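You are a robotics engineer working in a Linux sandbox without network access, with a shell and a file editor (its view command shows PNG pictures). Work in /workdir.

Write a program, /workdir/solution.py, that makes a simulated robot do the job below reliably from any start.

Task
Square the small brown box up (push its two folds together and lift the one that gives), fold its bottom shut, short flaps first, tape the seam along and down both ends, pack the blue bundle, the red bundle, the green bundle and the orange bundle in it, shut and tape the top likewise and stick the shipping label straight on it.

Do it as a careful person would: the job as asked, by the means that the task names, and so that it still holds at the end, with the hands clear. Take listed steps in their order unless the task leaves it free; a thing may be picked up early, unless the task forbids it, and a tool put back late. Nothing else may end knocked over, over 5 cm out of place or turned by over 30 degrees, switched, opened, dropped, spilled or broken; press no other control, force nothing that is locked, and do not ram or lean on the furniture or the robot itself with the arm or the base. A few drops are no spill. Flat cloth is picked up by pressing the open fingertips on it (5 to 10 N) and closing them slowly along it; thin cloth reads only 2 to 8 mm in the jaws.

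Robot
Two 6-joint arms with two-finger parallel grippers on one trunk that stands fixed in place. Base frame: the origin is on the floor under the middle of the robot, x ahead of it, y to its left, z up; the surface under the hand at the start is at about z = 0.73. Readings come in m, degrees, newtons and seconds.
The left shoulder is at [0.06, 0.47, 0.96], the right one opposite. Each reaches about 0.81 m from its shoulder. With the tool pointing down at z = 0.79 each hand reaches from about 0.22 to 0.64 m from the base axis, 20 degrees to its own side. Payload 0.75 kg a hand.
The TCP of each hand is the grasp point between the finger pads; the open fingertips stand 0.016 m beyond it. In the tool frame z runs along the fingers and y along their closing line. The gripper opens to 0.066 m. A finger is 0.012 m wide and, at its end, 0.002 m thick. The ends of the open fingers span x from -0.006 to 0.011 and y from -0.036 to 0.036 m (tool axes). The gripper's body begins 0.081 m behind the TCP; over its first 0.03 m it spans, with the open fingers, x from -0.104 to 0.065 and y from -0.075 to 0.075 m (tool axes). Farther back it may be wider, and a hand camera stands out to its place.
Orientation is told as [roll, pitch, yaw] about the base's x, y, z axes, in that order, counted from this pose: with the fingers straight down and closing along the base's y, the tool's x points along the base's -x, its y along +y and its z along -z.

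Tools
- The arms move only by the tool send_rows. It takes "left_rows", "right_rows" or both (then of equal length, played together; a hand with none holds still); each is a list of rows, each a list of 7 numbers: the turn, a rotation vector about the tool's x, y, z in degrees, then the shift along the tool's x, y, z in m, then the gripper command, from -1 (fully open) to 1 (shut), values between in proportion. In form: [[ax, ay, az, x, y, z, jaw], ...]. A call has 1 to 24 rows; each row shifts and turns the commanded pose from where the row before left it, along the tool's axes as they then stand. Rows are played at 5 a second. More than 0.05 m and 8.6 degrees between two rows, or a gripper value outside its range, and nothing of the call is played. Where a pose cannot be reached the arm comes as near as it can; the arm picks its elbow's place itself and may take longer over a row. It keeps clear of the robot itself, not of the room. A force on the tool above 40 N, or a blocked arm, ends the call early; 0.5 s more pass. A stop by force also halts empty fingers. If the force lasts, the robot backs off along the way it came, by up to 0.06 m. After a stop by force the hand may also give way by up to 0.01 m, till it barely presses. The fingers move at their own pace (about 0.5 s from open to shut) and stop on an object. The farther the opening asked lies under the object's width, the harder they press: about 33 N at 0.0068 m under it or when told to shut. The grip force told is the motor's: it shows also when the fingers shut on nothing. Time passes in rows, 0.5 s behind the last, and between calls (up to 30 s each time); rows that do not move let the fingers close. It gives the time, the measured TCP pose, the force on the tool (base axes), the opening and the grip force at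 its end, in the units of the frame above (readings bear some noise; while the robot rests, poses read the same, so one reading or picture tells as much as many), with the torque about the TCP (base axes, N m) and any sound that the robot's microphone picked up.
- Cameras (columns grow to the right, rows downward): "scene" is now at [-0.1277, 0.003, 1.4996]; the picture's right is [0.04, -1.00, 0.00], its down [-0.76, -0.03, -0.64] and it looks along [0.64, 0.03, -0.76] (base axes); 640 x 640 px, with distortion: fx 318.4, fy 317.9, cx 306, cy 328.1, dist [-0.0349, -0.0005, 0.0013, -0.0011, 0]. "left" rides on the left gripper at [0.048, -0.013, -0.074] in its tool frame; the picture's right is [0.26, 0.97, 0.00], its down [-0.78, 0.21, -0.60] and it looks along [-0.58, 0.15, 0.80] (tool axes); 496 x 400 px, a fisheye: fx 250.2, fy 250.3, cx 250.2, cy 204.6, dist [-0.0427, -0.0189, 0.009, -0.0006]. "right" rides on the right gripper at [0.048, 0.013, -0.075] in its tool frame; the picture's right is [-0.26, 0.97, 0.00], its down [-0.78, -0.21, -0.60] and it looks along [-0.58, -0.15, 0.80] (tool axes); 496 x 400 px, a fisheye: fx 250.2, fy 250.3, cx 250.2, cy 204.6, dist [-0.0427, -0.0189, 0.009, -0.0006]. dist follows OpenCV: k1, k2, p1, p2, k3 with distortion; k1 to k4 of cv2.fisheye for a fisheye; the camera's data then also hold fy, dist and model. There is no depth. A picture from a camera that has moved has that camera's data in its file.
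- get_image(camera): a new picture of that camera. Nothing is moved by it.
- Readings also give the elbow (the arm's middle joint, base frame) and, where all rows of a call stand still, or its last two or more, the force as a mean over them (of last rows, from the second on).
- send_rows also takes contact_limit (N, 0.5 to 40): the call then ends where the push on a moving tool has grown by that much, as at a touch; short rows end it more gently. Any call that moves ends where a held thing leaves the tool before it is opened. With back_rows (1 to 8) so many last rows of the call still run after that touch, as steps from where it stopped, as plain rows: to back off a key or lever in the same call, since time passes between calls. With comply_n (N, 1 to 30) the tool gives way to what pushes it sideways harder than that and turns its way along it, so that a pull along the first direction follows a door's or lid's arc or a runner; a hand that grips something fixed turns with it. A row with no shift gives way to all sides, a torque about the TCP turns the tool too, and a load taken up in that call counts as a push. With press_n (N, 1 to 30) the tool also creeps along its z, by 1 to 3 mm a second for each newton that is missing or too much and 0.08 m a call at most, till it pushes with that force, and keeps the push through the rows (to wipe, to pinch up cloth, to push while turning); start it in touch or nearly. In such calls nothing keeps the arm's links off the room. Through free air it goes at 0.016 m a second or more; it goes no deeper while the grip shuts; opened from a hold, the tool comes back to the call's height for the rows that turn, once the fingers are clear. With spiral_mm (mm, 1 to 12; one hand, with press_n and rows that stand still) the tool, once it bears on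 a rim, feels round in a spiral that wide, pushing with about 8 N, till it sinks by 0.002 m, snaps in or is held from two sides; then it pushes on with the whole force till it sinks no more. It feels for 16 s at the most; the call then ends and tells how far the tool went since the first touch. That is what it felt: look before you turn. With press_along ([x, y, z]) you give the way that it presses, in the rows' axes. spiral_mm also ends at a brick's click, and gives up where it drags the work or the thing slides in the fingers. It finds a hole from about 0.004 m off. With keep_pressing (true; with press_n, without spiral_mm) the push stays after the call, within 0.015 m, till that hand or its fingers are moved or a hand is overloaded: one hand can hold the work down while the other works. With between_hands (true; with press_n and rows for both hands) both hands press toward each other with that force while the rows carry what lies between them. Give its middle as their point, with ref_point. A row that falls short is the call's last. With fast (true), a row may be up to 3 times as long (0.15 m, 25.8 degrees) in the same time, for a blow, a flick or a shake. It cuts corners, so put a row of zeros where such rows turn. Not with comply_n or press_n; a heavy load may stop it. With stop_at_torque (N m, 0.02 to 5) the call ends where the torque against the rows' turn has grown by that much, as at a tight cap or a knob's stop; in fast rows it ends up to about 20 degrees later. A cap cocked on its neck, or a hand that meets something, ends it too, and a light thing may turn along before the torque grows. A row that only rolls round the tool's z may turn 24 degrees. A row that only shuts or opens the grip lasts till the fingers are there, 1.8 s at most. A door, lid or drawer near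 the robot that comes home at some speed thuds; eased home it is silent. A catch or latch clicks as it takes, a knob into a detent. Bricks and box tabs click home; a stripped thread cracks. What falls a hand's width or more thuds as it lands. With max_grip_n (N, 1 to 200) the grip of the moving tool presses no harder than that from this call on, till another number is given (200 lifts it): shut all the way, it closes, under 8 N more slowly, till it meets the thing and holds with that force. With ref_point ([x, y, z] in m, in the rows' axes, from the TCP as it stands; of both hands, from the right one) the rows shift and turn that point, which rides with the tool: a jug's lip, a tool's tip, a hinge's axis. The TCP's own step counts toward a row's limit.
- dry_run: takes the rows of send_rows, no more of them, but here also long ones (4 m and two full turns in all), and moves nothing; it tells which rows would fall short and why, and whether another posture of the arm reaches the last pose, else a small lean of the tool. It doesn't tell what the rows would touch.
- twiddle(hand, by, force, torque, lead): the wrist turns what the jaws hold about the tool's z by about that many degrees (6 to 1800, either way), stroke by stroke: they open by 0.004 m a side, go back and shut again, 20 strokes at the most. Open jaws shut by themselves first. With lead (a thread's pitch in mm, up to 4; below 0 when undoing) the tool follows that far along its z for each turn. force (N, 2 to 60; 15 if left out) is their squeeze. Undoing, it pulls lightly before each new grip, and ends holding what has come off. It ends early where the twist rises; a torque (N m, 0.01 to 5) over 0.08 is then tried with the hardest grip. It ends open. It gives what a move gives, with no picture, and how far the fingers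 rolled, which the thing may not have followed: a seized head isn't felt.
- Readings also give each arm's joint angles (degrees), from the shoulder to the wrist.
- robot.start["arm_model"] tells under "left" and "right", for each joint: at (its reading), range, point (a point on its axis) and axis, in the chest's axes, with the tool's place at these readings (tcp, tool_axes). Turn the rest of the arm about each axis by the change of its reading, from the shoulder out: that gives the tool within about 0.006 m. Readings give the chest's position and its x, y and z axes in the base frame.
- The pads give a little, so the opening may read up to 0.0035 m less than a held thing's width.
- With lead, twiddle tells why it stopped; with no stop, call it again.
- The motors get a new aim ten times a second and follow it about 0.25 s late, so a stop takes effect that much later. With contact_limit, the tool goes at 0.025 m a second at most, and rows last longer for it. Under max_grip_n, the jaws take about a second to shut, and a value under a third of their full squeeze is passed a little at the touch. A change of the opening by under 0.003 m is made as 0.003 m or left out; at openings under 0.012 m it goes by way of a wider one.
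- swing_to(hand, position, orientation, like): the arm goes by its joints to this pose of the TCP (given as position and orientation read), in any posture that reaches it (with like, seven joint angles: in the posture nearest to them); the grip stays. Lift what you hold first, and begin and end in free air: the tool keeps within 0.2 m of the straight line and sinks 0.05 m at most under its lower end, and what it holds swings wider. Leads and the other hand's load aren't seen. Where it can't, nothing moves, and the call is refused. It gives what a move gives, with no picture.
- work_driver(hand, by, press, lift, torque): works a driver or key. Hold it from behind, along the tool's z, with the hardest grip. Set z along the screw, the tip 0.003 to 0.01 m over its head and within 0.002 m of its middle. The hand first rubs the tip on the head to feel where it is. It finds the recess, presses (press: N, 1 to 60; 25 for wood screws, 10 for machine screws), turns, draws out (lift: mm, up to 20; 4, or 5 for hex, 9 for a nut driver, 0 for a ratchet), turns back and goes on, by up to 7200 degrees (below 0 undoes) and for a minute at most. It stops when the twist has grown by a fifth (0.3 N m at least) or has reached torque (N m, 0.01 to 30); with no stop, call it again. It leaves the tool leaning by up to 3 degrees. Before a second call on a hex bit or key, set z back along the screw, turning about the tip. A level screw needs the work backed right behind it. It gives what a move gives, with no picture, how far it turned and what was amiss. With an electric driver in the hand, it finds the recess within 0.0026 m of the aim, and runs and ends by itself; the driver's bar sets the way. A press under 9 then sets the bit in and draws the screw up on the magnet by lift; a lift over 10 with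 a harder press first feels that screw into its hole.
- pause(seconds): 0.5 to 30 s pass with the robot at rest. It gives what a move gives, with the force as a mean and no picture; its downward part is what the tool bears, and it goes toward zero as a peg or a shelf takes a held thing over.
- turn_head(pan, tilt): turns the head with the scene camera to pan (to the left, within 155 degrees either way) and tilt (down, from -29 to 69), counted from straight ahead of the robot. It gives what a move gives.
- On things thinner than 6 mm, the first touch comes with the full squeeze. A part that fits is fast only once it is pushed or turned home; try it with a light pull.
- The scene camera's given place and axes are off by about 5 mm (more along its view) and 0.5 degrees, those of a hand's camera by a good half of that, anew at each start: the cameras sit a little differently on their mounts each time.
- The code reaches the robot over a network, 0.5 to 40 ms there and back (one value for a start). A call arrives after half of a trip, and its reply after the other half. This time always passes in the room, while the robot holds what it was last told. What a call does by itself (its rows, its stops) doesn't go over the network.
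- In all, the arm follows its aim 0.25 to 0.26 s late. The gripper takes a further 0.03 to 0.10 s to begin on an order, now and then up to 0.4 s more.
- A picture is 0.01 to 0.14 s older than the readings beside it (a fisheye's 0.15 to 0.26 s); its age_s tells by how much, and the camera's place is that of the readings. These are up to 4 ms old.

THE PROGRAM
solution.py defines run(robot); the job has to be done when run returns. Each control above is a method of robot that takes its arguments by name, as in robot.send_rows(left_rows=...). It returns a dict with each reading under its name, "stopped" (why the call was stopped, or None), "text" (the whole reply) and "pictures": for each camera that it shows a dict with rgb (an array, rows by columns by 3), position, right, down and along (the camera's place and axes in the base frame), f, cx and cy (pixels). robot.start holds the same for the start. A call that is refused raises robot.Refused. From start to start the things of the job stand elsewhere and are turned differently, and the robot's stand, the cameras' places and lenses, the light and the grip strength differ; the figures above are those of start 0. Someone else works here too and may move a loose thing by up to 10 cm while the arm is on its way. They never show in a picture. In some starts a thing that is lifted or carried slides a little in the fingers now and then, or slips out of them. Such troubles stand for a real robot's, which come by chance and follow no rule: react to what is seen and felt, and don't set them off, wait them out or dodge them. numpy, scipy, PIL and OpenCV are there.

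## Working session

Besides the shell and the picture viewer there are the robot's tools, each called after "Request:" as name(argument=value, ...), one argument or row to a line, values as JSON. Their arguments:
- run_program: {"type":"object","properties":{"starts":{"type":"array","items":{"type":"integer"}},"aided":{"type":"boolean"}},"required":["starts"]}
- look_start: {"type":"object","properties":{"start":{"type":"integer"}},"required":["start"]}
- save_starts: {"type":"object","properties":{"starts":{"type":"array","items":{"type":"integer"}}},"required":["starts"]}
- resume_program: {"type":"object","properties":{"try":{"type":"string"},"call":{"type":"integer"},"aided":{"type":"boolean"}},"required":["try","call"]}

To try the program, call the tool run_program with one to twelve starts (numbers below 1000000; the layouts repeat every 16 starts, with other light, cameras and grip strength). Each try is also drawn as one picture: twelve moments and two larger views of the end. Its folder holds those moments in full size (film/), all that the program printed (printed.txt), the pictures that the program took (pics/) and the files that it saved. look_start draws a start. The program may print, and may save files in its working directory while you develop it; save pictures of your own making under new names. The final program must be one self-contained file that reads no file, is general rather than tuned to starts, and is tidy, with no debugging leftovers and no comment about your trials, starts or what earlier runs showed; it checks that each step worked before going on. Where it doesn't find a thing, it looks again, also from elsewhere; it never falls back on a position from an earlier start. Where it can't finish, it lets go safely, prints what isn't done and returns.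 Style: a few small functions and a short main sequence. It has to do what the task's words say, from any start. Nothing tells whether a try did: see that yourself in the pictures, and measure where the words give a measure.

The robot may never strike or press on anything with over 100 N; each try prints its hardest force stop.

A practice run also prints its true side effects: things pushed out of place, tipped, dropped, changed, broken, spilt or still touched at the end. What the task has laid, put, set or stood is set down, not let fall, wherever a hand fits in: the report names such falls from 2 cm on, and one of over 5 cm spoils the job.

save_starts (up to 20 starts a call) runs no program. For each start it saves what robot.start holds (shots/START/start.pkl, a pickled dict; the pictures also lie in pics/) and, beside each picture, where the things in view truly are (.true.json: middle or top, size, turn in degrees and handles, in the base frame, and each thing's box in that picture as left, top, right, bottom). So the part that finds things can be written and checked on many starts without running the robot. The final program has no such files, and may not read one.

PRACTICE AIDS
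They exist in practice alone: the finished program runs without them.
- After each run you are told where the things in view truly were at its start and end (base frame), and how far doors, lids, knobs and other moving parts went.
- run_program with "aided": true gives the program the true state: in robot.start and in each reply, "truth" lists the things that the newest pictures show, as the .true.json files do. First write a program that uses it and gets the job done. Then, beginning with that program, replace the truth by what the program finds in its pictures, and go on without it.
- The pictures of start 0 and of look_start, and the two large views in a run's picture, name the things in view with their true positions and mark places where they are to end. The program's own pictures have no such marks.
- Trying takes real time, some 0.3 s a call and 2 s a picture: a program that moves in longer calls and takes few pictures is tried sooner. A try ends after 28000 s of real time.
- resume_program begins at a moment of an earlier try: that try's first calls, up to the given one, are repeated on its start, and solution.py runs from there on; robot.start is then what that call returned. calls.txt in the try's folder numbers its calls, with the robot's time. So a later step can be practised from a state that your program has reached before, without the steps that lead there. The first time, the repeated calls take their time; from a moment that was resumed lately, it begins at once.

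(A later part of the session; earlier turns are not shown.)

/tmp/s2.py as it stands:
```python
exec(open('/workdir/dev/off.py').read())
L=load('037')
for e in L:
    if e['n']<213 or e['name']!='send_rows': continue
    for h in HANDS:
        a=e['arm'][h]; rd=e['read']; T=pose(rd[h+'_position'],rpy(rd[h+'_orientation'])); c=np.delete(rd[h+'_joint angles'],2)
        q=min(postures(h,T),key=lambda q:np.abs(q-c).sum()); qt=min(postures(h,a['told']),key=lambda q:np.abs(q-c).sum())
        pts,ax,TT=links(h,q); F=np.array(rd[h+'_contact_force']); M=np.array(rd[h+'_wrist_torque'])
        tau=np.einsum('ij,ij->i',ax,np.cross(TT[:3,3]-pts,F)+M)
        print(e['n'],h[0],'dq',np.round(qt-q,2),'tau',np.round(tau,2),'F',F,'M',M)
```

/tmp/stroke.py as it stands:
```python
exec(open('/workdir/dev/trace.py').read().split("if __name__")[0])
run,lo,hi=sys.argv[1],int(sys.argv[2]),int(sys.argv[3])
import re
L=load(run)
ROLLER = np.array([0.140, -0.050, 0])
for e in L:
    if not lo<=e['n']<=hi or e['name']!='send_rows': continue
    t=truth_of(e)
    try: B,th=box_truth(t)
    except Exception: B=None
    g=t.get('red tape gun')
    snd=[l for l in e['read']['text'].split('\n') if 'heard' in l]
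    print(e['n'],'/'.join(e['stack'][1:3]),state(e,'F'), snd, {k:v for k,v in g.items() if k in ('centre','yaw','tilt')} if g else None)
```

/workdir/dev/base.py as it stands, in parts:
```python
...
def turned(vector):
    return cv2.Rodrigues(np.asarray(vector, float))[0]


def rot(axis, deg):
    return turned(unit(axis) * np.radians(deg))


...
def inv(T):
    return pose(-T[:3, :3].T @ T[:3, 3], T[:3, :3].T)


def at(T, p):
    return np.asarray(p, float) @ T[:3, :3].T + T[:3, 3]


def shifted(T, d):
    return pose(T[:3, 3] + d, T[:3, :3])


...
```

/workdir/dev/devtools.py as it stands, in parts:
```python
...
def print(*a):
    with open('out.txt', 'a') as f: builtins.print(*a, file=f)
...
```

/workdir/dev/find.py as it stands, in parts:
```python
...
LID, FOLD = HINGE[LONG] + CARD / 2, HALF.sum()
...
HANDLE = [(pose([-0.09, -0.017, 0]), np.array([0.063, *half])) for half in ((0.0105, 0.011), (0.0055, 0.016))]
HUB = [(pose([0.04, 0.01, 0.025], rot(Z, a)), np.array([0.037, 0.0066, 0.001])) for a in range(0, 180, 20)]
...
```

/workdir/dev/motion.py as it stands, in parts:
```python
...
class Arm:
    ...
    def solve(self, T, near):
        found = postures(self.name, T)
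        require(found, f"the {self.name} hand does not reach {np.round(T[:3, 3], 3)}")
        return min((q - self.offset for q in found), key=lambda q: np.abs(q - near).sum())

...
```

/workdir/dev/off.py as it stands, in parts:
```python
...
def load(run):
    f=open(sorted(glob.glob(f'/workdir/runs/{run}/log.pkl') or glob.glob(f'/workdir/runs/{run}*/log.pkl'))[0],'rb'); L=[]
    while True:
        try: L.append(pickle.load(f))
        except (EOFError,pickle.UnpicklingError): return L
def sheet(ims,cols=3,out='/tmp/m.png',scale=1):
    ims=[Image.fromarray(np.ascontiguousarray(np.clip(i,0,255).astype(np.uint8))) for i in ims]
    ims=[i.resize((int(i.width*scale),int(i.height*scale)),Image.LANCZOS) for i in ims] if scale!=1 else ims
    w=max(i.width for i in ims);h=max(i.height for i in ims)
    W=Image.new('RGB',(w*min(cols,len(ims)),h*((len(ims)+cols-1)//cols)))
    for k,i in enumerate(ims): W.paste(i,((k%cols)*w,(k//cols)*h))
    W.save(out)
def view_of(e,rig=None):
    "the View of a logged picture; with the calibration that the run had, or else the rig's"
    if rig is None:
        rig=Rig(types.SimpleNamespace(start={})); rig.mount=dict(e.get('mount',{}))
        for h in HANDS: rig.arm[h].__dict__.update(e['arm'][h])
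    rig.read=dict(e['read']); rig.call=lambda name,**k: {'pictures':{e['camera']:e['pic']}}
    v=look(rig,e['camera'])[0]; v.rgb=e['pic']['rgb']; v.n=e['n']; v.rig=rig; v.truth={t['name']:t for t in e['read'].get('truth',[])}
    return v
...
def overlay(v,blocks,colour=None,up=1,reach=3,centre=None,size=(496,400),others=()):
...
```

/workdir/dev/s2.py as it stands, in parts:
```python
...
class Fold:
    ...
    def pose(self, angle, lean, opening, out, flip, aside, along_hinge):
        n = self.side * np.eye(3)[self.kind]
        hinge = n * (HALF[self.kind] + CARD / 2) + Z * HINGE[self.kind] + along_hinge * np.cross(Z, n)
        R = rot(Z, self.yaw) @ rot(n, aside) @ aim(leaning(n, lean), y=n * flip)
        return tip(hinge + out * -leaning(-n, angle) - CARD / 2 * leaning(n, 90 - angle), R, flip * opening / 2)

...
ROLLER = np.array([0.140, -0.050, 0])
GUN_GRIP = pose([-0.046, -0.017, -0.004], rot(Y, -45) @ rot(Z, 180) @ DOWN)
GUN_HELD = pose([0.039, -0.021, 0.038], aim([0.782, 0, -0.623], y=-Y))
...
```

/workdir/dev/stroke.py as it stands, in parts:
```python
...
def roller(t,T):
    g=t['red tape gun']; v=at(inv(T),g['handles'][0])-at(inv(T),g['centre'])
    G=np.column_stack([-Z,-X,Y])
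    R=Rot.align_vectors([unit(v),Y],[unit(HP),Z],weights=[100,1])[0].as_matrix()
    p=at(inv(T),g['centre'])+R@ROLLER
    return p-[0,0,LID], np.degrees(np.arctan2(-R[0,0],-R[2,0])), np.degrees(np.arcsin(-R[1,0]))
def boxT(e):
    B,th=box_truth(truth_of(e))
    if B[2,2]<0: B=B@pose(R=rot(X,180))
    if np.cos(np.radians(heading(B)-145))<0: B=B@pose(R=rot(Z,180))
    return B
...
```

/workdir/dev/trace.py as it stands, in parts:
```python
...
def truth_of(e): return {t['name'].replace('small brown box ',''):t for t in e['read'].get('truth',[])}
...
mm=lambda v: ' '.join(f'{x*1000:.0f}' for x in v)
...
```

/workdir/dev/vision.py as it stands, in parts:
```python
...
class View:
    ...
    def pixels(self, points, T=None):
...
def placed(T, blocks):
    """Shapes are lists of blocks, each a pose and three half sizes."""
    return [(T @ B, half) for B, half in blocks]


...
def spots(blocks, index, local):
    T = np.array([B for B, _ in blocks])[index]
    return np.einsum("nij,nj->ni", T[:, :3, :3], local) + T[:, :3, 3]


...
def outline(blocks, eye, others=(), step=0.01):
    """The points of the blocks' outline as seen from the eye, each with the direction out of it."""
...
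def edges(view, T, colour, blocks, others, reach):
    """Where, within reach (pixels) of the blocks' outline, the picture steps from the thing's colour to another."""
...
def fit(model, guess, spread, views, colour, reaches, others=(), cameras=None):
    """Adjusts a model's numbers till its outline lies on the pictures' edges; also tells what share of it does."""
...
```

```bash
cd /workdir && grep -E "^gun|laid|hover" runs/084_start45/out.txt | cut -c1-100; cat dev/stroke.py; python3 dev/stroke.py '084_start45' | cut -c1-200 | head -80
```

```text
   hover gun 0.79
gun 299 [-3.8 -4.5 -0.4 -2.  -1.5] 0.45
gun 317 [ 0.5  1.3 -1.4  0.9 -0.3] 0.28
   laid ['riprip', '', 'ripripriprip, rip', 'rip, riprip', 'rip', 'rip', 'snap', '']
gun 388 [ 1.7  2.5 -1.5 -1.1 -2.2] 0.36
   laid ['riprip', 'rip', 'ripriprip, rip', 'rip, riprip, rip', 'rip', 'rip', 'snap', '']
gun 429 [ 3.7  4.7 -1.1 -1.  -1.5] 0.34
   hover gun 0.81
gun 867 [-5.1 -5.7 -0.7 -2.3 -1.3] 0.47
gun 885 [-1.9  1.6 -1.3  1.8 -2.1] 0.3
   laid ['riprip', '', 'ripsnap', 'ripsnap', '', '', '', '']
gun 941 [-1.1  1.1 -1.8 -1.7 -2.7] 0.43
   laid ['riprip', '', 'ripriprip, rip', 'rip, riprip', 'rip', '', 'snap', '']
gun 981 [ 0.   3.7 -1.3 -1.7 -2.1] 0.37
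   hover gun 0.8
gun 1026 [-5.7 -3.   0.8 -0.3 -3.2] 0.48
gun 1044 [-1.4  1.1 -0.9  1.9 -2.1] 0.32
   laid ['riprip', 'rip', 'ripsnap', '', '', '', '', '']
gun 1100 [-2.5 -1.  -1.1 -1.4 -2.5] 0.41
   laid ['riprip', '', 'ripriprip, rip', 'rip, riprip', '', '', 'snap', '']
gun 1141 [-0.9  2.3 -1.9 -2.6 -2. ] 0.4
   hover gun 0.8
gun 1182 [-6.7 -0.2 -0.2 -0.1 -3.1] 0.49
gun 1200 [-2.6  2.4 -2.5  2.3 -1.7] 0.32
   laid ['riprip', '', 'riprip', 'snap, rip, riprip', '', '', 'snap', '']
gun 1254 [-2.8  1.1 -2.  -1.2 -2.8] 0.44
   laid ['riprip', 'rip', 'ripriprip, rip', 'rip, riprip', 'rip', '', 'snap', '']
gun 1294 [-1.6  4.  -1.9 -1.1 -3.1] 0.41
   hover label 0.6
# stroke.py RUNGLOB : true roller path (box frame, mm) of every tape stroke
exec(open('/workdir/dev/trace.py').read().split("if __name__")[0])
ROLLER = np.array([0.140, -0.050, 0]); HP=np.array([-0.0935,-0.017,0])
def roller(t,T):
    g=t['red tape gun']; v=at(inv(T),g['handles'][0])-at(inv(T),g['centre'])
    G=np.column_stack([-Z,-X,Y])
    R=Rot.align_vectors([unit(v),Y],[unit(HP),Z],weights=[100,1])[0].as_matrix()
    p=at(inv(T),g['centre'])+R@ROLLER
    return p-[0,0,LID], np.degrees(np.arctan2(-R[0,0],-R[2,0])), np.degrees(np.arcsin(-R[1,0]))
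def boxT(e):
    B,th=box_truth(truth_of(e))
    if B[2,2]<0: B=B@pose(R=rot(X,180))
    if np.cos(np.radians(heading(B)-145))<0: B=B@pose(R=rot(Z,180))
    return B
if __name__=='__main__':
  for d in sorted(glob.glob(f'/workdir/runs/{sys.argv[1]}')):
    L=load(d.split('/')[-1]); lo=int(sys.argv[2]) if len(sys.argv)>2 else 0; prev=None; k=0
    for i,e in enumerate(L):
        if e['n']<lo or e['name']!='send_rows': continue
        isroll='roll' in e['stack']; nxt=i+1<len(L) and 'roll' in L[i+1]['stack']
        if not isroll and not (nxt and 'settle' in e['stack'] or nxt and e['stack'][1]=='move' and 'right_rows' in e['args']): continue
        try: B=boxT(e); p,tilt,lean=roller(truth_of(e),B)
        except Exception as x: print(e['n'],'no truth'); continue
        if prev is None or e['n']-prev>30: print('==',d.split('/')[-1],e['n']); B0=B
        prev=e['n']; P,G=hand(e,'right'); snd=[l[7:] for l in e['read']['text'].split('\n') if 'heard' in l]
        print(e['n'],f"roller[{mm(p)}] t{tilt:.0f} l{lean:.0f} lag[{mm((P[:3,3]-G[:3,3])@B[:3,:3])}] F{np.round(np.array(e['read']['right_contact_force'])@B[:3,:3]).astype(int)}", f"box[{mm((inv(B0)@B)[:3,3])}]" if gap(B0,B)[0]>.002 else '',*snd)
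== 084_start45 319
319 roller[-148 6 72] t14 l-3 lag[-0 1 2] F[  5   9 -13] 
320 roller[-150 8 23] t-1 l-3 lag[-3 2 2] F[  9  10 -12] 
321 roller[-148 4 -41] t-11 l-2 lag[-2 1 2] F[ 0 -1 -1] 
323 roller[-145 5 -43] t-11 l-2 lag[-1 1 -0] F[ 9 11 -9] 
324 roller[-129 -2 -49] t-6 l-2 lag[10 -6 1] F[-13 -10  -1]  rip
325 roller[-128 2 -46] t-4 l-2 lag[10 -5 -1] F[-15 -11  -1] 
326 roller[-127 7 -35] t-3 l-2 lag[6 -4 -3] F[ -8  -1 -10]  rip
327 roller[-128 8 -9] t-3 l-2 lag[6 -4 -1] F[ -4   4 -10] 
328 roller[-131 6 -4] t-10 l-3 lag[0 1 -1] F[ 10  11 -11]  rip
329 roller[-129 5 21] t-6 l-3 lag[1 -1 -3] F[-2  0 -8] 
330 roller[-96 6 21] t4 l-3 lag[1 -2 -3] F[ -7 -12   3] 
331 roller[-95 6 13] t4 l-3 lag[2 1 2] F[-4 -7 10]  rip
332 roller[-94 6 21] t4 l-3 lag[2 -1 -2] F[  4  11 -11] 
333 roller[-72 5 21] t4 l-3 lag[1 -2 -2] F[ -7 -11   2] 
334 roller[-74 7 13] t4 l-3 lag[2 1 1] F[-4 -6 10]  rip
335 roller[10 7 14] t3 l-3 lag[1 1 1] F[-4 -6 10]  rip, rip
339 roller[58 7 13] t14 l-3 lag[0 3 2] F[-2  0  9]  rip, rip
340 roller[126 13 -0] t13 l-5 lag[9 1 -13] F[ 0  0 -1]  rip
341 roller[119 9 18] t19 l-4 lag[2 1 -2] F[-4  8 -9] 
342 roller[147 11 8] t53 l-4 lag[2 3 -3] F[-9  9 -7] 
343 roller[144 12 -13] t61 l-4 lag[1 2 -4] F[-2  2 -2] 
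344 roller[127 10 -14] t63 l-5 lag[-12 -2 -3] F[ 1  1 -1] 
345 roller[128 7 -34] t58 l-4 lag[-11 -3 -3] F[14 -9 -4]  rip
346 roller[127 10 -58] t57 l-4 lag[-8 -1 -4] F[15 -9 -5]  rip
347 roller[127 12 -56] t49 l-5 lag[-11 -1 -4] F[ 12 -10  -5] 
348 roller[128 13 -52] t41 l-5 lag[-15 -2 -5] F[12 -8 -4]  snap
349 roller[178 7 -46] t36 l-3 lag[1 2 -2] F[-8  9 -7] 
350 roller[202 7 -43] t31 l-3 lag[2 1 -1] F[-5  6 -7] 
351 roller[196 7 52] t18 l-3 lag[2 1 -3] F[  0   1 -10] 
== 084_start45 390
390 roller[-154 6 70] t14 l-2 lag[-2 4 1] F[  5  11 -13] 
391 roller[-151 5 23] t-1 l-3 lag[-3 3 3] F[ 10  11 -12] 
392 roller[-152 7 -42] t-10 l-3 lag[-3 5 4] F[-1 -2  0] 
395 roller[-148 -4 -46] t-10 l-2 lag[2 -3 2] F[ 0  0 -2] 
396 roller[-127 -8 -50] t-6 l-2 lag[12 -8 1] F[-15 -12   1]  rip
397 roller[-127 -4 -47] t-4 l-2 lag[12 -8 1] F[-15 -12   0] 
398 roller[-127 4 -36] t-2 l-2 lag[10 -7 -2] F[-13  -8  -4]  rip
399 roller[-127 9 -11] t-2 l-2 lag[12 -7 0] F[  3   7 -11]  rip
400 roller[-139 3 -7] t-8 l-3 lag[1 -1 0] F[ 10  12 -12] 
401 roller[-140 0 18] t-3 l-2 lag[-1 -1 -2] F[-3 -2 -6] 
402 roller[-106 -1 21] t7 l-3 lag[1 -2 -0] F[ -7 -12   3] 
403 roller[-105 2 13] t7 l-3 lag[1 1 5] F[-5 -6  9]  rip
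404 roller[-104 2 22] t6 l-3 lag[1 -1 1] F[  5  10 -10] 
405 roller[-84 -2 22] t6 l-2 lag[-0 -1 1] F[ -7 -12   2] 
406 roller[-84 2 13] t7 l-3 lag[1 1 4] F[-1 -2  4]  rip
407 roller[-4 1 13] t7 l-3 lag[1 1 4] F[-4 -6  9]  rip, rip
411 roller[51 5 13] t15 l-3 lag[1 2 3] F[-1 -6  9] box[-0 -3 0] rip, rip
412 roller[105 2 13] t16 l-3 lag[0 -0 2] F[-4  5  3] box[-0 -3 0] rip, rip
413 roller[115 4 19] t19 l-3 lag[3 -0 0] F[-3  8 -9] box[-0 -3 0]
414 roller[144 4 12] t55 l-3 lag[4 1 -2] F[-8  9 -7] box[-0 -3 0]
415 roller[140 4 -6] t62 l-3 lag[3 1 -1] F[ 0 -1 -2] box[-0 -3 0]
416 roller[127 5 -8] t64 l-4 lag[-8 -2 -1] F[ 4 -1 -1] box[-0 -3 0]
417 roller[128 7 -33] t60 l-4 lag[-9 -2 -6] F[14 -8 -5] box[-0 -3 0] rip
418 roller[127 8 -53] t58 l-4 lag[-8 -2 -3] F[10 -4 -3] box[-0 -3 0] rip
419 roller[126 9 -52] t50 l-4 lag[-5 -2 -4] F[14 -9 -4] box[-0 -3 0]
420 roller[127 10 -48] t43 l-4 lag[-9 -2 -4] F[12 -9 -4] box[-0 -3 0] snap
421 roller[168 4 -43] t38 l-3 lag[2 2 -1] F[-6  9 -7] box[-0 -3 0]
422 roller[190 4 -45] t34 l-3 lag[3 1 -4] F[ 0  1 -8] box[-0 -3 0]
423 roller[187 1 53] t21 l-3 lag[4 -1 -3] F[ 0  0 -9] box[-0 -3 0]
== 084_start45 887
887 roller[-151 7 75] t14 l-2 lag[-1 0 2] F[  4  10 -10] 
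888 roller[-152 8 26] t-1 l-2 lag[-4 2 3] F[ 6 10 -9] 
889 roller[-151 6 -36] t-11 l-2 lag[-4 0 6] F[ 0 -1  0] 
892 roller[-143 5 -42] t-12 l-2 lag[1 -1 -3] F[-6 -8 -5] 
893 roller[-127 -1 -46] t-7 l-1 lag[9 -5 1] F[-11  -9  -4]  rip
894 roller[-126 2 -42] t-5 l-1 lag[10 -5 0] F[-13 -11  -4] 
895 roller[-127 7 -29] t-4 l-2 lag[6 -4 -0] F[-14  -9  -5]  rip
896 roller[-126 10 -6] t-4 l-1 lag[5 -3 -1] F[ -7   0 -10] 
897 roller[-129 7 1] t-11 l-2 lag[1 -0 1] F[ 7  9 -8] 
898 roller[-129 6 25] t-6 l-2 lag[1 -1 -1] F[-2 -2 -7] 
899 roller[-94 7 25] t3 l-2 lag[1 -1 -1] F[ -5 -11  -1] 
900 roller[-93 9 14] t3 l-3 lag[1 0 -0] F[-3 -6  7]  rip
901 roller[-92 8 26] t3 l-3 lag[2 -0 -0] F[ 1  1 -9] 
902 roller[-70 7 26] t3 l-3 lag[1 -1 -0] F[ -3 -11  -2] 
903 roller[-67 12 13] t3 l-3 lag[3 1 -1] F[-1 -5  8] 
904 roller[13 14 14] t2 l-4 lag[1 2 -2] F[-3 -8  6]  snap
908 roller[66 12 14] t12 l-4 lag[4 1 -0] F[-3  5  4]  rip
909 roller[128 27 -3] t12 l-7 lag[8 6 -18] F[-4 10 -7]  snap
910 roller[127 14 22] t16 l-4 lag[3 2 0] F[-4  9 -8] 
```

```bash
cd /workdir && cat > /tmp/g.py <<'EOF'
__name__='x'
exec(open('/workdir/dev/stroke.py').read().split("if __name__=='__main__':\n  for d")[0])
exec(open('/workdir/dev/s1.py').read()); exec(open('/workdir/dev/s2.py').read())
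def cases(globs):
    out=[]
    for g in globs:
      for d in sorted(glob.glob('/workdir/runs/'+g)):
        run=d.split('/')[-1]; L=load(run)
        for i,e in enumerate(L):
            if 'pic' in e and e['camera']=='scene' and 'gun_in_hand' in e['stack'] and 'run_tape' in e['stack']:
                out.append((run,e['n'],L[i-1],e))
    return out
if not os.path.exists('/tmp/guncases.pkl') if (os:=__import__('os')) else 0:
    pickle.dump(cases(['078_*','082_*','084_*']),open('/tmp/guncases.pkl','wb'))
C=pickle.load(open('/tmp/guncases.pkl','rb'))
def held(p): return pose([p[0], 0, p[1]], rot(Y, p[2])) @ GUN_HELD @ pose(GUN_GRIP[:3, 3], rot(Z, p[3])) @ pose(p[4] * Y - GUN_GRIP[:3, 3])
EOF
cat > /tmp/g1.py <<'EOF'
exec(open('/tmp/g.py').read())
ims=[]
for run,n,a,b in C:
    views=[view_of(a),view_of(b)]; T=views[1].rig.pose('right'); B=boxT(b); t=truth_of(b)
    p, share = fit(lambda p: placed(T @ held(p), HANDLE + HUB), np.zeros(5), [0.006, 0.006, 5, 3, 0.001], views, "red", (30, 20, 10, 5, 3))
    r,tilt,lean=roller(t,B); est=at(inv(B)@T@held(p),ROLLER)-[0,0,LID]; nom=at(inv(B)@T@held(np.zeros(5)),ROLLER)-[0,0,LID]
    seen=pickle.loads(b['seen']); Bs=seen['box']['T']
    est2=at(inv(Bs)@T@held(p),ROLLER)-[0,0,LID]
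    print(run[4:],n,f"{share:.2f}",'true-est',mm(r-est),'| in box est',mm(r-est2),'| true-nominal',mm(r-nom),f'lean {lean:.1f}', f"est lean {np.degrees(np.arcsin(-(inv(B)@T@held(p))[1,0])):.1f}")
    if (run,n) in (('084_start45',885),('084_start46',C[-2][1])):
        ims+=[overlay(views[0],placed(T@held(p),HANDLE+HUB),'red'),overlay(views[1],placed(T@held(p),HANDLE+HUB),'red',up=2.5,centre=at(T@held(p),[0.02,0,0]))]
sheet(ims,2)
EOF
python3 /tmp/g1.py
```

```text
start19 332 0.47 true-est -6 9 -2 | in box est -6 6 -3 | true-nominal 3 4 3 lean -0.9 est lean 0.1
start19 408 0.39 true-est -8 8 -3 | in box est -8 5 -4 | true-nominal 2 11 -2 lean -1.8 est lean -0.7
start19 471 0.45 true-est -8 7 -3 | in box est -8 4 -4 | true-nominal 2 4 0 lean -1.6 est lean -0.7
start19 533 0.40 true-est -10 7 -3 | in box est -10 4 -4 | true-nominal -0 10 -2 lean -1.3 est lean -0.5
start19 989 0.43 true-est -6 6 -1 | in box est -4 4 -1 | true-nominal 2 2 3 lean -0.2 est lean -0.1
start23 358 0.53 true-est 8 9 2 | in box est 7 5 1 | true-nominal 5 18 3 lean -0.4 est lean 0.7
start23 863 0.46 true-est 7 11 2 | in box est 6 8 3 | true-nominal 3 8 2 lean -0.0 est lean 1.5
start24 351 0.45 true-est 7 2 5 | in box est 12 6 4 | true-nominal 1 -12 3 lean 2.6 est lean 3.1
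start24 426 0.45 true-est 7 3 5 | in box est 12 7 4 | true-nominal 1 -12 4 lean 2.0 est lean 2.8
start24 939 0.43 true-est 6 4 6 | in box est 12 9 6 | true-nominal 1 -20 4 lean 6.3 est lean 6.9
start25 326 0.37 true-est 12 13 5 | in box est 10 10 4 | true-nominal 6 19 6 lean -0.2 est lean 1.7
start25 801 0.38 true-est 16 15 5 | in box est 14 11 6 | true-nominal 6 13 5 lean -1.4 est lean 1.1
start28 349 0.46 true-est 11 9 3 | in box est 11 5 2 | true-nominal 3 8 -2 lean 0.5 est lean 1.5
start28 407 0.51 true-est 8 8 3 | in box est 7 5 2 | true-nominal 4 -0 1 lean 0.2 est lean 1.1
start28 469 0.53 true-est -4 5 -2 | in box est -4 2 -3 | true-nominal 3 5 -0 lean 4.6 est lean 4.5
start28 964 0.43 true-est 6 7 4 | in box est 7 4 5 | true-nominal 3 -1 3 lean 1.7 est lean 1.8
start32 341 0.44 true-est 2 1 4 | in box est 8 7 2 | true-nominal -1 -20 2 lean -1.2 est lean -0.3
start32 396 0.50 true-est 2 2 2 | in box est 10 17 1 | true-nominal 9 -18 -3 lean -1.6 est lean -0.3
start32 856 0.42 true-est -2 1 4 | in box est 5 7 4 | true-nominal -4 -17 0 lean -0.8 est lean 0.3
start35 339 0.59 true-est -1 9 -1 | in box est -3 5 -2 | true-nominal 1 -5 1 lean 1.6 est lean 2.5
start35 830 0.58 true-est 1 9 1 | in box est -0 7 2 | true-nominal 3 2 4 lean -1.1 est lean -0.1
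start42 335 0.54 true-est 6 5 4 | in box est 9 3 3 | true-nominal 2 -6 3 lean -0.1 est lean -0.1
start43 328 0.46 true-est 0 6 1 | in box est -4 2 -0 | true-nominal 6 -10 -0 lean -1.7 est lean -1.5
start45 317 0.28 true-est 5 15 1 | in box est 6 10 -0 | true-nominal 2 10 -0 lean -1.0 est lean 1.3
start45 388 0.36 true-est 4 17 -1 | in box est 4 12 -2 | true-nominal 9 11 -5 lean -1.4 est lean 1.3
start45 885 0.30 true-est 6 17 1 | in box est 7 12 2 | true-nominal 2 10 1 lean -1.3 est lean 1.2
start45 941 0.43 true-est 4 15 -0 | in box est 5 10 0 | true-nominal 12 7 -2 lean -1.2 est lean 1.1
start45 1044 0.32 true-est 5 16 3 | in box est 7 12 3 | true-nominal 1 11 3 lean -0.3 est lean 2.1
start45 1100 0.41 true-est 2 16 -1 | in box est 3 12 -1 | true-nominal 10 11 -0 lean 0.1 est lean 2.8
start45 1200 0.32 true-est 8 15 2 | in box est 10 11 2 | true-nominal 2 3 2 lean 0.6 est lean 2.7
start45 1254 0.44 true-est 1 14 -1 | in box est 2 10 -1 | true-nominal 8 5 -2 lean -0.4 est lean 1.8
start46 376 0.45 true-est 15 4 3 | in box est 14 10 2 | true-nominal 10 13 3 lean 0.3 est lean 1.9
start46 875 0.38 true-est 15 4 4 | in box est 14 10 5 | true-nominal 7 3 3 lean 0.1 est lean 1.5
```

View /tmp/m.png

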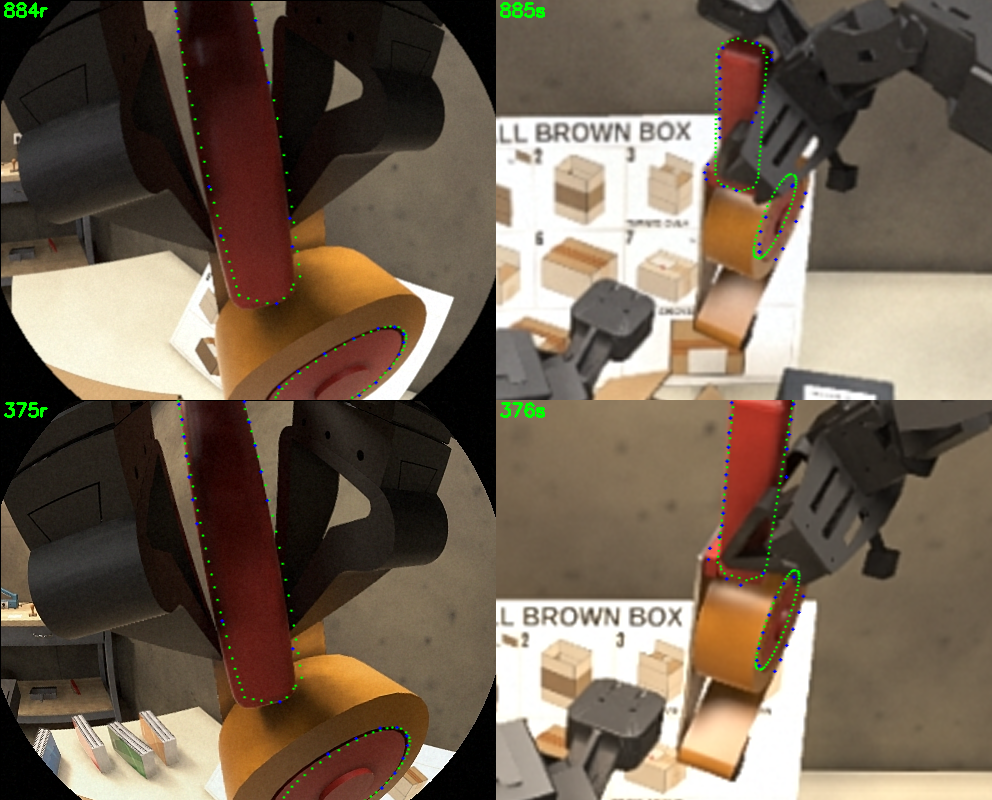

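```bash
cd /workdir && cat > /tmp/s2.py <<'EOF'
__name__='x'
exec(open('/workdir/dev/stroke.py').read().split("if __name__=='__main__':\n  for d")[0])
for g in sys.argv[1:]:
  for d in sorted(glob.glob('/workdir/runs/'+g)):
    L=load(d.split('/')[-1]); cur=[]; S=[]; prev=-99
    for e in L:
        if e['name']=='send_rows' and 'roll' in e['stack']:
            if e['n']-prev>25: S.append([])
            prev=e['n']
            try: p,tilt,lean=roller(truth_of(e),boxT(e))
            except Exception: p=np.full(3,np.nan)
            h=e['read'].get('heard') or ''; h=h if 'heard' in e['read']['text'] else ''
            S[-1].append((e['n'],p*1000,('r' if 'rip' in h else '')+('S' if 'snap' in h else '')))
    for s in S:
        f=lambda i,k: f"{s[i][1][k]:.0f}" if i<len(s) else '-'
        y=lambda i: (f(i,1)+s[i][2]).rjust(4) if i<len(s) else '   -'
        print(d[-7:],s[0][0],'y:',y(2),'|',*[y(i) for i in (3,5,6,7)],'|',*[y(i) for i in (10,13,14,15,16)],'|',*[y(i) for i in (21,22)],' x0',f(2,0),'z',f(6,2),'x1',f(10,0),'z1',f(9,2),'xe',f(16,0),f(16,2),'ze',f(20,2),f(22,2))
EOF
python3 /tmp/s2.py '082_*' '084_*'
```

```text
start19 334 y:    - |    -    -    -    - |    -    -    -    -    - |    -    -  x0 - z - x1 - z1 - xe - - ze - -
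start19 410 y:    - |    -    -    -    - |    -    -    -    -    - |    -    -  x0 - z - x1 - z1 - xe - - ze - -
start19 473 y:    - |    -    -    -    - |    -    -    -    -    - |    -    -  x0 - z - x1 - z1 - xe - - ze - -
start19 535 y:    1 |  -11    0   3r    0 |  -3r   -1  -1r  -1r  -3r |    3   6r  x0 -159 z -11 x1 -112 z1 16 xe 94 13 ze -20 -54
start19 991 y:    4 |  -9r   4r   5r    1 |   1r   4r   6r   7r   6r |  13r   19  x0 -154 z -8 x1 -104 z1 23 xe 103 13 ze -0 -53
start23 360 y:    3 |  -5r  -3r   2r   -3 |  -3r  -2r  -1r  -0r   2r |    3   5r  x0 -146 z -7 x1 -97 z1 23 xe 124 -0 ze -14 -52
start23 865 y:    4 |  -2r  -0r   3r    2 |   1r   3r   5r   1r  11r |   2r   0r  x0 -148 z -5 x1 -93 z1 25 xe 126 -1 ze -11 -55
start24 353 y:    - |    -    -    -    - |    -    -    -    -    - |    -    -  x0 - z - x1 - z1 - xe - - ze - -
start24 428 y:    0 |  -6r  -2r  -3r    1 |   3r   3r   2r   4r   7r |   2r  -3r  x0 -145 z 3 x1 -92 z1 28 xe 128 1 ze -14 -54
start24 941 y:    2 |  -4r    5   2r   1r |   7r   5r   5r   4r  11r |   4r   8r  x0 -148 z 13 x1 -87 z1 30 xe 130 1 ze -6 -50
start25 328 y:    4 |  -5r  -4r   0r   -2 |   -1  -1r  -2r   1r   4r |   4r   7r  x0 -150 z -2 x1 -92 z1 27 xe 129 -0 ze -13 -54
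start25 803 y:    7 |   1r   3r   1r    5 |   9r   9r   8r   6r  18r |   9r   8r  x0 -144 z 7 x1 -90 z1 28 xe 132 -2 ze -13 -57
start28 351 y:    - |    -    -    -    - |    -    -    -    -    - |    -    -  x0 - z - x1 - z1 - xe - - ze - -
start28 409 y:    - |    -    -    -    - |    -    -    -    -    - |    -    -  x0 - z - x1 - z1 - xe - - ze - -
start28 471 y:   -4 | -11r  -3r  -4r   -4 |  -7r  -3r  -1r  -3r  -3r |    0   4r  x0 -159 z -15 x1 -105 z1 19 xe 103 13 ze -12 -53
start28 966 y:   -1 |  -6r   3r  -3r   -1 |    3   7r   7r   6r  13r |   7r  11r  x0 -150 z 5 x1 -93 z1 27 xe 128 -1 ze -14 -57
start32 343 y:   -1 |  -7r  -2r   3r  -0r |    0   2r   1r   1r   4r |    0   2r  x0 -151 z -2 x1 -97 z1 26 xe 127 2 ze -8 -53
start32 858 y:    5 |  -4r   6r  10r    3 |   7r   7r   5r   9r  10r |   4r   10  x0 -151 z -7 x1 -95 z1 26 xe 125 2 ze -10 -54
start35 341 y:    1 | -10r   1r  -0r   -3 |  -2r  -1r   1r   4r   2r |    3   5r  x0 -160 z -5 x1 -101 z1 23 xe 116 10 ze -12 -52
start35 832 y:    4 |  -4r   6r   7r    3 |   1r   3r   5r   6r   5r |  10r  13r  x0 -157 z -9 x1 -96 z1 19 xe 106 13 ze -13 -57
start42 337 y:   -3 |  -9r  -1r   2r  -4r |   -4  -4r  -3r  -2r   6r |   0r    6  x0 -150 z -7 x1 -92 z1 27 xe 126 -1 ze -10 -55
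start43 330 y:    0 |  -11  -2r   2r   -2 |  -1r   1r  -0r   2r   1r |    3   3r  x0 -160 z -7 x1 -107 z1 21 xe 103 13 ze -11 -49
start45 319 y:    4 |  -2r   7r    8   6r |   6r   7r   7r   7r  13r |   7r  10r  x0 -148 z -9 x1 -95 z1 21 xe 126 -0 ze -14 -58
start45 390 y:    7 |  -8r   4r   9r    3 |   2r   2r   1r   5r   2r |   7r   8r  x0 -152 z -11 x1 -105 z1 21 xe 105 13 ze -8 -53
start45 887 y:    6 |  -1r   7r   10    7 |   9r   12  14S  12r  27S |   21   23  x0 -151 z -6 x1 -93 z1 25 xe 128 -3 ze -11 -53
start45 1046 y:    8 |  -0r   7r  11r   9r |    8   13  15S   15   27 |   24   34  x0 -152 z -5 x1 -94 z1 26 xe 127 -1 ze -9 -50
start45 1202 y:    7 |  -1r   8r   12    7 |  10r  12r   13 12rS  19r |   15   21  x0 -148 z -4 x1 -90 z1 29 xe 132 -1 ze -11 -52
start46 378 y:    4 |  -2r  -2r   1r   -4 |  -2r  -3r  -2r  -1r   1r |   1r   2r  x0 -148 z -6 x1 -91 z1 25 xe 130 -1 ze -16 -56
start46 877 y:   12 |   2r   8r  10r    8 |   8r  10r  10r  11r  20r |  15r   15  x0 -141 z -5 x1 -85 z1 23 xe 132 -2 ze -16 -56
```

```bash
cd /workdir && cat >> /tmp/g.py <<'EOF'
def fit2(model, guess, spread, views, reaches, cameras=None):
    names = sorted({view.name for view in views})
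    count, cameras = len(guess), cameras or (lambda p: [view.T for view in views])
    guess, spread = np.r_[guess, [0.4] * len(names)], np.r_[spread, [0.5] * len(names)]
    p = guess
    def pairs(p):
        parts = model(p[:count])
        return [(view, T, colour, blocks, [b for other in parts if other != colour for b in parts[other]]) for view, T in zip(views, cameras(p[:count])) for colour, blocks in parts.items()]
    def misses(p):
        bleed = dict(zip(names, p[count:]))
        return np.concatenate([((view.pixels(spots(blocks, index, local), T) - target) * normal).sum(axis=1) - bleed[view.name]
                               for (view, T, _, blocks, _), (index, local, normal, target) in zip(pairs(p), found)])
    for reach in reaches:
        found, shown = zip(*(edges(*pair, reach) for pair in pairs(p)))
        r = misses(p)
        J = np.column_stack([(misses(p + 0.01 * d) - r) / 0.01 for d in np.diag(spread)])
        for _ in range(3):
            w = 1 / (1 + (4 * r / reach) ** 2) / (0.5 * reach) ** 2
            p = p - spread * np.linalg.solve(J.T @ (w[:, None] * J) + np.eye(len(p)), J.T @ (w * r) + (p - guess) / spread)
            r = misses(p)
    slack = np.concatenate([np.full(len(index), 2.0 if view.fisheye else 1.0) for (view, *_), (index, *_) in zip(pairs(p), found)])
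    return p[:count], np.exp(-(r / slack) ** 2).sum() / max(sum(shown), 25)
def disc(c, r, w, n=9): return [(pose(c, rot(Z, a)), np.array([r, r*np.tan(np.pi/2/n), w])) for a in np.arange(n)*180/n]
ROLL=disc([.04,.01,0],.052,.024)
def show(views,parts,cams,centre):
    ims=[]
    for v,T in zip(views,cams):
        v.T=T; up=1 if v.fisheye else 4; im=None
        c=np.array(v.rgb.shape[1::-1])/2 if v.fisheye else v.pixels(np.array(centre)); M=np.array([[up,0,248-up*c[0]],[0,up,200-up*c[1]]],float)
        if v.fisheye: M=-M+[[0,0,496],[0,0,400]]
        im=cv2.warpAffine(v.rgb,M,(496,400),flags=cv2.INTER_CUBIC); f=lambda p: tuple(np.round((M@[*p,1])*16).astype(int))
        for col,blocks in parts.items():
            oth=[b for o in parts if o!=col for b in parts[o]]
            i,l,s=outline(blocks,v.T[:3,3],oth,step=0.005)
            if len(i):
                for p in v.pixels(spots(blocks,i,l)): cv2.circle(im,f(p),10,(0,255,0),-1,cv2.LINE_AA,4)
            for p in edges(v,v.T,col,blocks,oth,3)[0][3]: cv2.circle(im,f(p),18,(0,0,255),-1,cv2.LINE_AA,4)
        ims.append(im)
    return ims
def evaluate(parts,spread,reaches=(30,20,10,5,3,2),pics=(),quiet=False):
    E=[];ims=[]
    for k,(run,n,a,b) in enumerate(C):
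        views=[view_of(a),view_of(b)]; T=views[1].rig.pose('right'); B=boxT(b); t=truth_of(b)
        hand_=lambda p: shifted(T,p[5:8])@pose(R=turned(np.radians(p[11:14])))
        cams=lambda p: [hand_(p)@pose(p[8:11])@inv(T)@V0,views[1].T]; V0=views[0].T
        model=lambda p: {c:placed(hand_(p)@held(p),bl) for c,bl in parts.items()}
        t0=time.time(); p,share=fit2(model,np.zeros(14),spread,views,reaches,cams); t0=time.time()-t0
        r,tilt,lean=roller(t,B); G=hand_(p)@held(p); Bs=pickle.loads(b['seen'])['box']['T']
        e=r-(at(inv(Bs)@G,ROLLER)-[0,0,LID]); e0=r-(at(inv(B)@G,ROLLER)-[0,0,LID]); E.append(np.r_[e,e0])
        if not quiet: print(k,run[9:],n,f"{share:.2f}",mm(e),'|',mm(e0),'| p',mm(p[:2]),np.round(p[2:4],1),mm(p[5:8]),'/',mm(p[8:11]),np.round(p[11:],1))
        if k in pics: ims+=show(views,model(p),cams(p),at(G,[0.05,0,0]))
    E=np.array(E)*1000; print('mean',E.mean(0).round(1),'sd',E.std(0).round(1),'max',np.abs(E-E.mean(0)).max(0).round(1),round(t0,2))
    if ims: sheet(ims,2)
EOF
cat > /tmp/g2.py <<'EOF'
exec(open('/tmp/g.py').read())
base=[0.006, 0.006, 5, 3, 0.001]
for name,parts in (('red',{'red':HANDLE+HUB}),('both',{'red':HANDLE+HUB,'orange':ROLL})):
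    for sp in ([1e-5]*3+[1e-5]*3+[1e-3]*3,[1e-5]*3+[.003]*3+[1e-3]*3,[.003]*3+[.003]*3+[1e-3]*3,[.003]*3+[.003]*3+[1]*3):
        print(name,sp[::3],end=' '); evaluate(parts,base+sp,quiet=True,pics=(25,31) if name=='both' and sp[-1]==1 else ())
EOF
python3 /tmp/g2.py
```

```text
red [1e-05, 1e-05, 0.001] mean [4.2 7.4 1.  3.  8.5 1.3] sd [7.4 3.5 3.  7.  4.8 2.9] max [15.3  9.3  5.5 14.2  8.   4.9] 0.07
red [1e-05, 0.003, 0.001] mean [4.5 4.2 1.3 3.4 5.4 1.7] sd [3.1 2.5 1.6 3.3 3.8 1.6] max [ 6.9 10.5  3.4  7.   8.7  3.6] 0.07
red [0.003, 0.003, 0.001] mean [3.2 4.  3.1 2.1 5.1 3.4] sd [2.8 2.6 1.5 3.3 3.5 1.6] max [ 6.5 10.7  4.3  8.   8.4  3.6] 0.07
red [0.003, 0.003, 1] mean [4.2 3.1 2.7 3.1 4.3 3. ] sd [2.7 2.4 1.6 3.3 3.5 1.6] max [ 6.3 11.1  4.5  7.5  8.7  3.9] 0.07
both [1e-05, 1e-05, 0.001] mean [-6.4  1.3 -4.1 -7.5  2.5 -3.8] sd [5.  3.4 2.3 5.7 5.1 2.5] max [20.4 10.   7.7 22.1  9.5  8.5] 0.14
both [1e-05, 0.003, 0.001] mean [ 1.1  2.  -0.  -0.   3.2  0.3] sd [2.3 2.6 1.5 2.9 3.7 1.5] max [ 4.8 11.   3.6  6.4  8.   3.9] 0.15
both [0.003, 0.003, 0.001] mean [-0.7  2.2  0.1 -1.8  3.4  0.4] sd [1.7 2.4 1.4 2.7 3.6 1.2] max [ 4.  10.   3.7  5.9  8.   3. ] 0.14
both [0.003, 0.003, 1] mean [-0.3  2.2  0.2 -1.4  3.4  0.5] sd [1.9 2.4 1.2 2.8 3.6 1.2] max [ 4.5 10.1  3.1  7.4  8.2  2.4] 0.16
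```

```bash
cd /workdir && cat > /tmp/g2.py <<'EOF'
exec(open('/tmp/g.py').read())
base=[0.006, 0.006, 5, 3, 0.001]
evaluate({'red':HANDLE+HUB,'orange':ROLL},base+[.003]*3+[.003]*3+[1e-3]*3,pics=(25,17))
EOF
python3 /tmp/g2.py | cut -d'|' -f1-3 | sed 's/\[ *-\?0\. *-\?0\. *-\?0\.\]//' | awk 'NR%2==0 || NR>33'
```

```text
1 19 408 0.49 -2 -0 -2 | -3 3 -1 | p 0 -1 [ 1.7 -0.8] -1 -1 -2 / 2 -4 1 
3 19 533 0.54 -4 2 -1 | -4 5 -0 | p 0 -1 [ 1.2 -0.6] -1 -1 -2 / 2 -4 1 
5 23 358 0.59 1 -0 -1 | 2 4 -0 | p -8 0 [ 6.4 -0.1] -0 2 -2 / 2 -4 2 
7 24 351 0.65 1 3 1 | -4 -1 2 | p -8 2 [-0.2 -0.1] -1 4 -3 / 1 -5 3 
9 24 939 0.58 1 7 2 | -4 1 1 | p -7 0 [-3.6  0. ] -1 4 -2 / 0 -5 3 
11 25 801 0.58 1 0 3 | 3 4 2 | p -6 -2 [3.8 0.3] -1 2 -3 / 2 -5 2 
13 28 407 0.57 1 4 2 | 1 7 3 | p -4 -1 [-0.9  0.5] -2 3 -4 / 1 -4 4 
15 28 964 0.51 -3 0 1 | -3 3 0 | p -6 -4 [-0.3 -0. ] -2 3 -3 / 2 -4 4 
17 32 396 0.53 2 12 -0 | -6 -2 1 | p -5 2 [-2.9 -3.8] -1 2 -3 / 1 -4 2 
19 35 339 0.63 -4 -0 -4 | -1 4 -3 | p -6 0 [-1.1 -0.3] 0 0 0 / 1 -3 0 
21 42 335 0.59 0 4 -1 | -3 5 -0 | p -6 -3 [-1.5  0.1] -1 4 -2 / -0 -4 3 
23 45 317 0.55 -0 -0 -2 | -2 5 -1 | p -1 -3 [ 0.6 -0.3] -2 -1 -2 / 3 -4 1 
25 45 885 0.48 -1 2 1 | -3 7 -0 | p -2 -4 [ 0.3 -0.3] -2 0 -3 / 3 -4 2 
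27 45 1044 0.49 -3 3 2 | -4 8 1 | p -3 -5 [ 0.5 -0.3] -2 1 -3 / 3 -4 3 
29 45 1200 0.49 -0 1 1 | -2 5 0 | p -3 -4 [-0.7 -0.2] -2 0 -3 / 3 -4 2 
31 46 376 0.58 3 1 -0 | 4 -4 1 | p -7 -2 [ 6.4 -0.5] -1 2 -3 / 2 -4 3 
mean [-0.7  2.2  0.1 -1.8  3.4  0.4] sd [1.7 2.4 1.4 2.7 3.6 1.2] max [ 4.  10.   3.7  5.9  8.   3. ] 0.13
```

View /tmp/m.png

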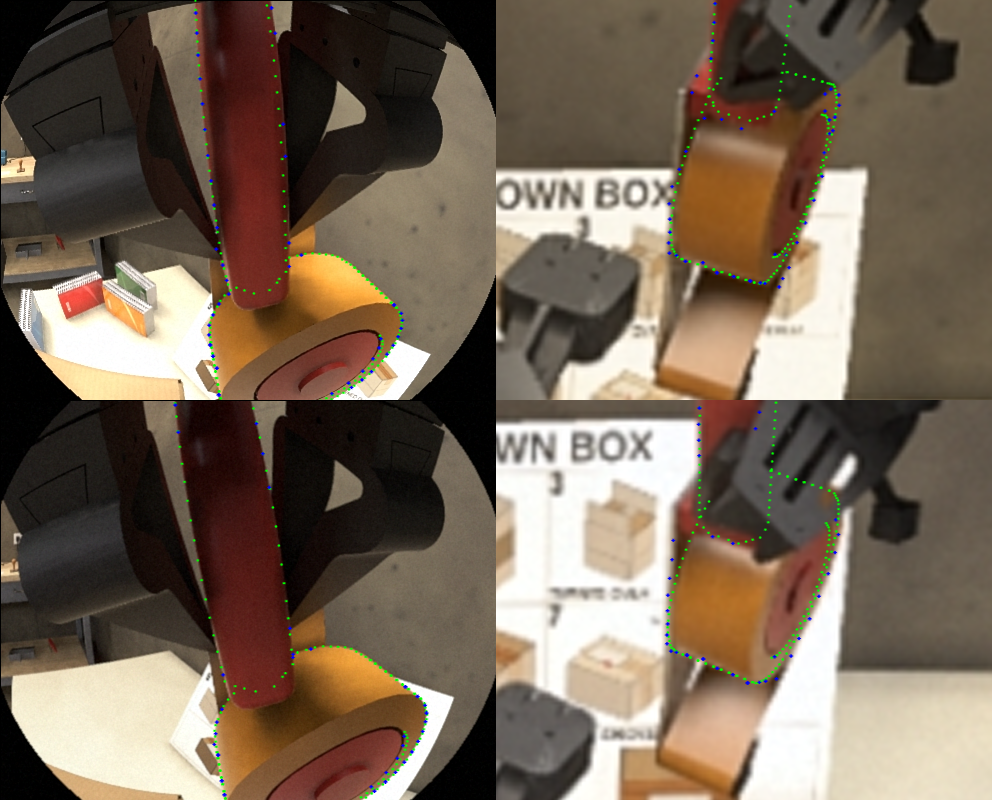

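```bash
cd /workdir && sed -i 's/\[b for other in parts if other != colour for b in parts\[other\]\])/[])/; s/oth=\[b for o in parts if o!=col for b in parts\[o\]\]/oth=[]/' /tmp/g.py && cat > /tmp/g3.py <<'EOF'
exec(open('/tmp/g.py').read())
GUN_HELD=pose([0.039,-0.017,0.038],GUN_HELD[:3,:3])
base=[0.006, 0.006, 5, 3, 0.001]+[.003]*6+[1e-3]*3
sub=C[::3]; VV=[([view_of(a),view_of(b)]) for run,n,a,b in sub]
def parts_of(g):
    H=[(pose([-0.09+g[0]/2, -0.017, g[9]]), np.array([0.063+g[0]/2, a+g[1], b+g[2]])) for a,b in ((0.0105, 0.011), (0.0055, 0.016))]
    c=np.array([.04,.01+g[3],0])
    return {'red':H+disc(c+[0,0,.025+g[4]],.037+g[5],.001),'orange':disc(c+[0,0,g[8]],.052+g[6],.024+g[7])}
def one(views,parts,p0,reaches):
    T=views[1].rig.pose('right'); V0=views[0].T
    hand_=lambda p: shifted(T,p[5:8])
    return fit2(lambda p: {c:placed(hand_(p)@held(p),bl) for c,bl in parts.items()},p0,base,views,reaches,lambda p: [hand_(p)@pose(p[8:11])@inv(T)@V0,views[1].T])
g=np.zeros(10)
def score(g):
    R=[one(v,parts_of(g),np.zeros(14),(20,10,5,3,2)) for v in VV]; P=np.array([r[0] for r in R])
    return np.mean([r[1] for r in R])-np.sum((P[:,8:11].mean(0)/.01)**2),P
best,P=score(g); print(best)
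for step in (.002,.001,.0005):
  for rep in range(2):
    for k in range(10):
        for s in (1,-1):
            h=g.copy(); h[k]+=s*step; sc,Q=score(h)
            if sc>best+.002: best,g,P=sc,h,Q; break
    print(step,round(best,3),g*1000,P.mean(0)[[0,1,4,5,6,7,8,9,10]].round(4)*1000,P.mean(0)[2:4].round(1),flush=True)
evaluate(parts_of(g),base,quiet=True,pics=(25,17))
EOF
time python3 /tmp/g3.py
```

```text
0.49249047703834226
0.002 0.538 [2. 0. 0. 0. 0. 0. 2. 0. 0. 2.] [-4.1  0.6 -0.   0.2  0.1 -0.1  0.9 -0.4  0.1] [ 0.3 -0.1]
0.002 0.544 [4. 0. 0. 0. 0. 0. 2. 0. 0. 2.] [-4.2  0.5 -0.   0.2  0.1  0.1  0.9 -0.4 -0.1] [ 0.3 -0.1]
0.001 0.553 [ 4.  0.  0.  1.  0. -1.  2.  0.  0.  2.] [-4.3  0.7 -0.1  0.2  0.   0.1  1.  -0.6 -0.2] [ 0.3 -0.5]
0.001 0.553 [ 4.  0.  0.  1.  0. -1.  2.  0.  0.  2.] [-4.3  0.7 -0.1  0.2  0.   0.1  1.  -0.6 -0.2] [ 0.3 -0.5]
0.0005 0.553 [ 4.  0.  0.  1.  0. -1.  2.  0.  0.  2.] [-4.3  0.7 -0.1  0.2  0.   0.1  1.  -0.6 -0.2] [ 0.3 -0.5]
0.0005 0.553 [ 4.  0.  0.  1.  0. -1.  2.  0.  0.  2.] [-4.3  0.7 -0.1  0.2  0.   0.1  1.  -0.6 -0.2] [ 0.3 -0.5]
mean [-0.8  2.1 -0.5 -1.9  3.3 -0.2] sd [1.7 2.3 1.4 2.6 3.4 1. ] max [ 3.7 10.3  3.1  5.4  7.4  2.4] 0.1
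real	1m53.803s
user	1m53.499s
sys	0m0.267s
```

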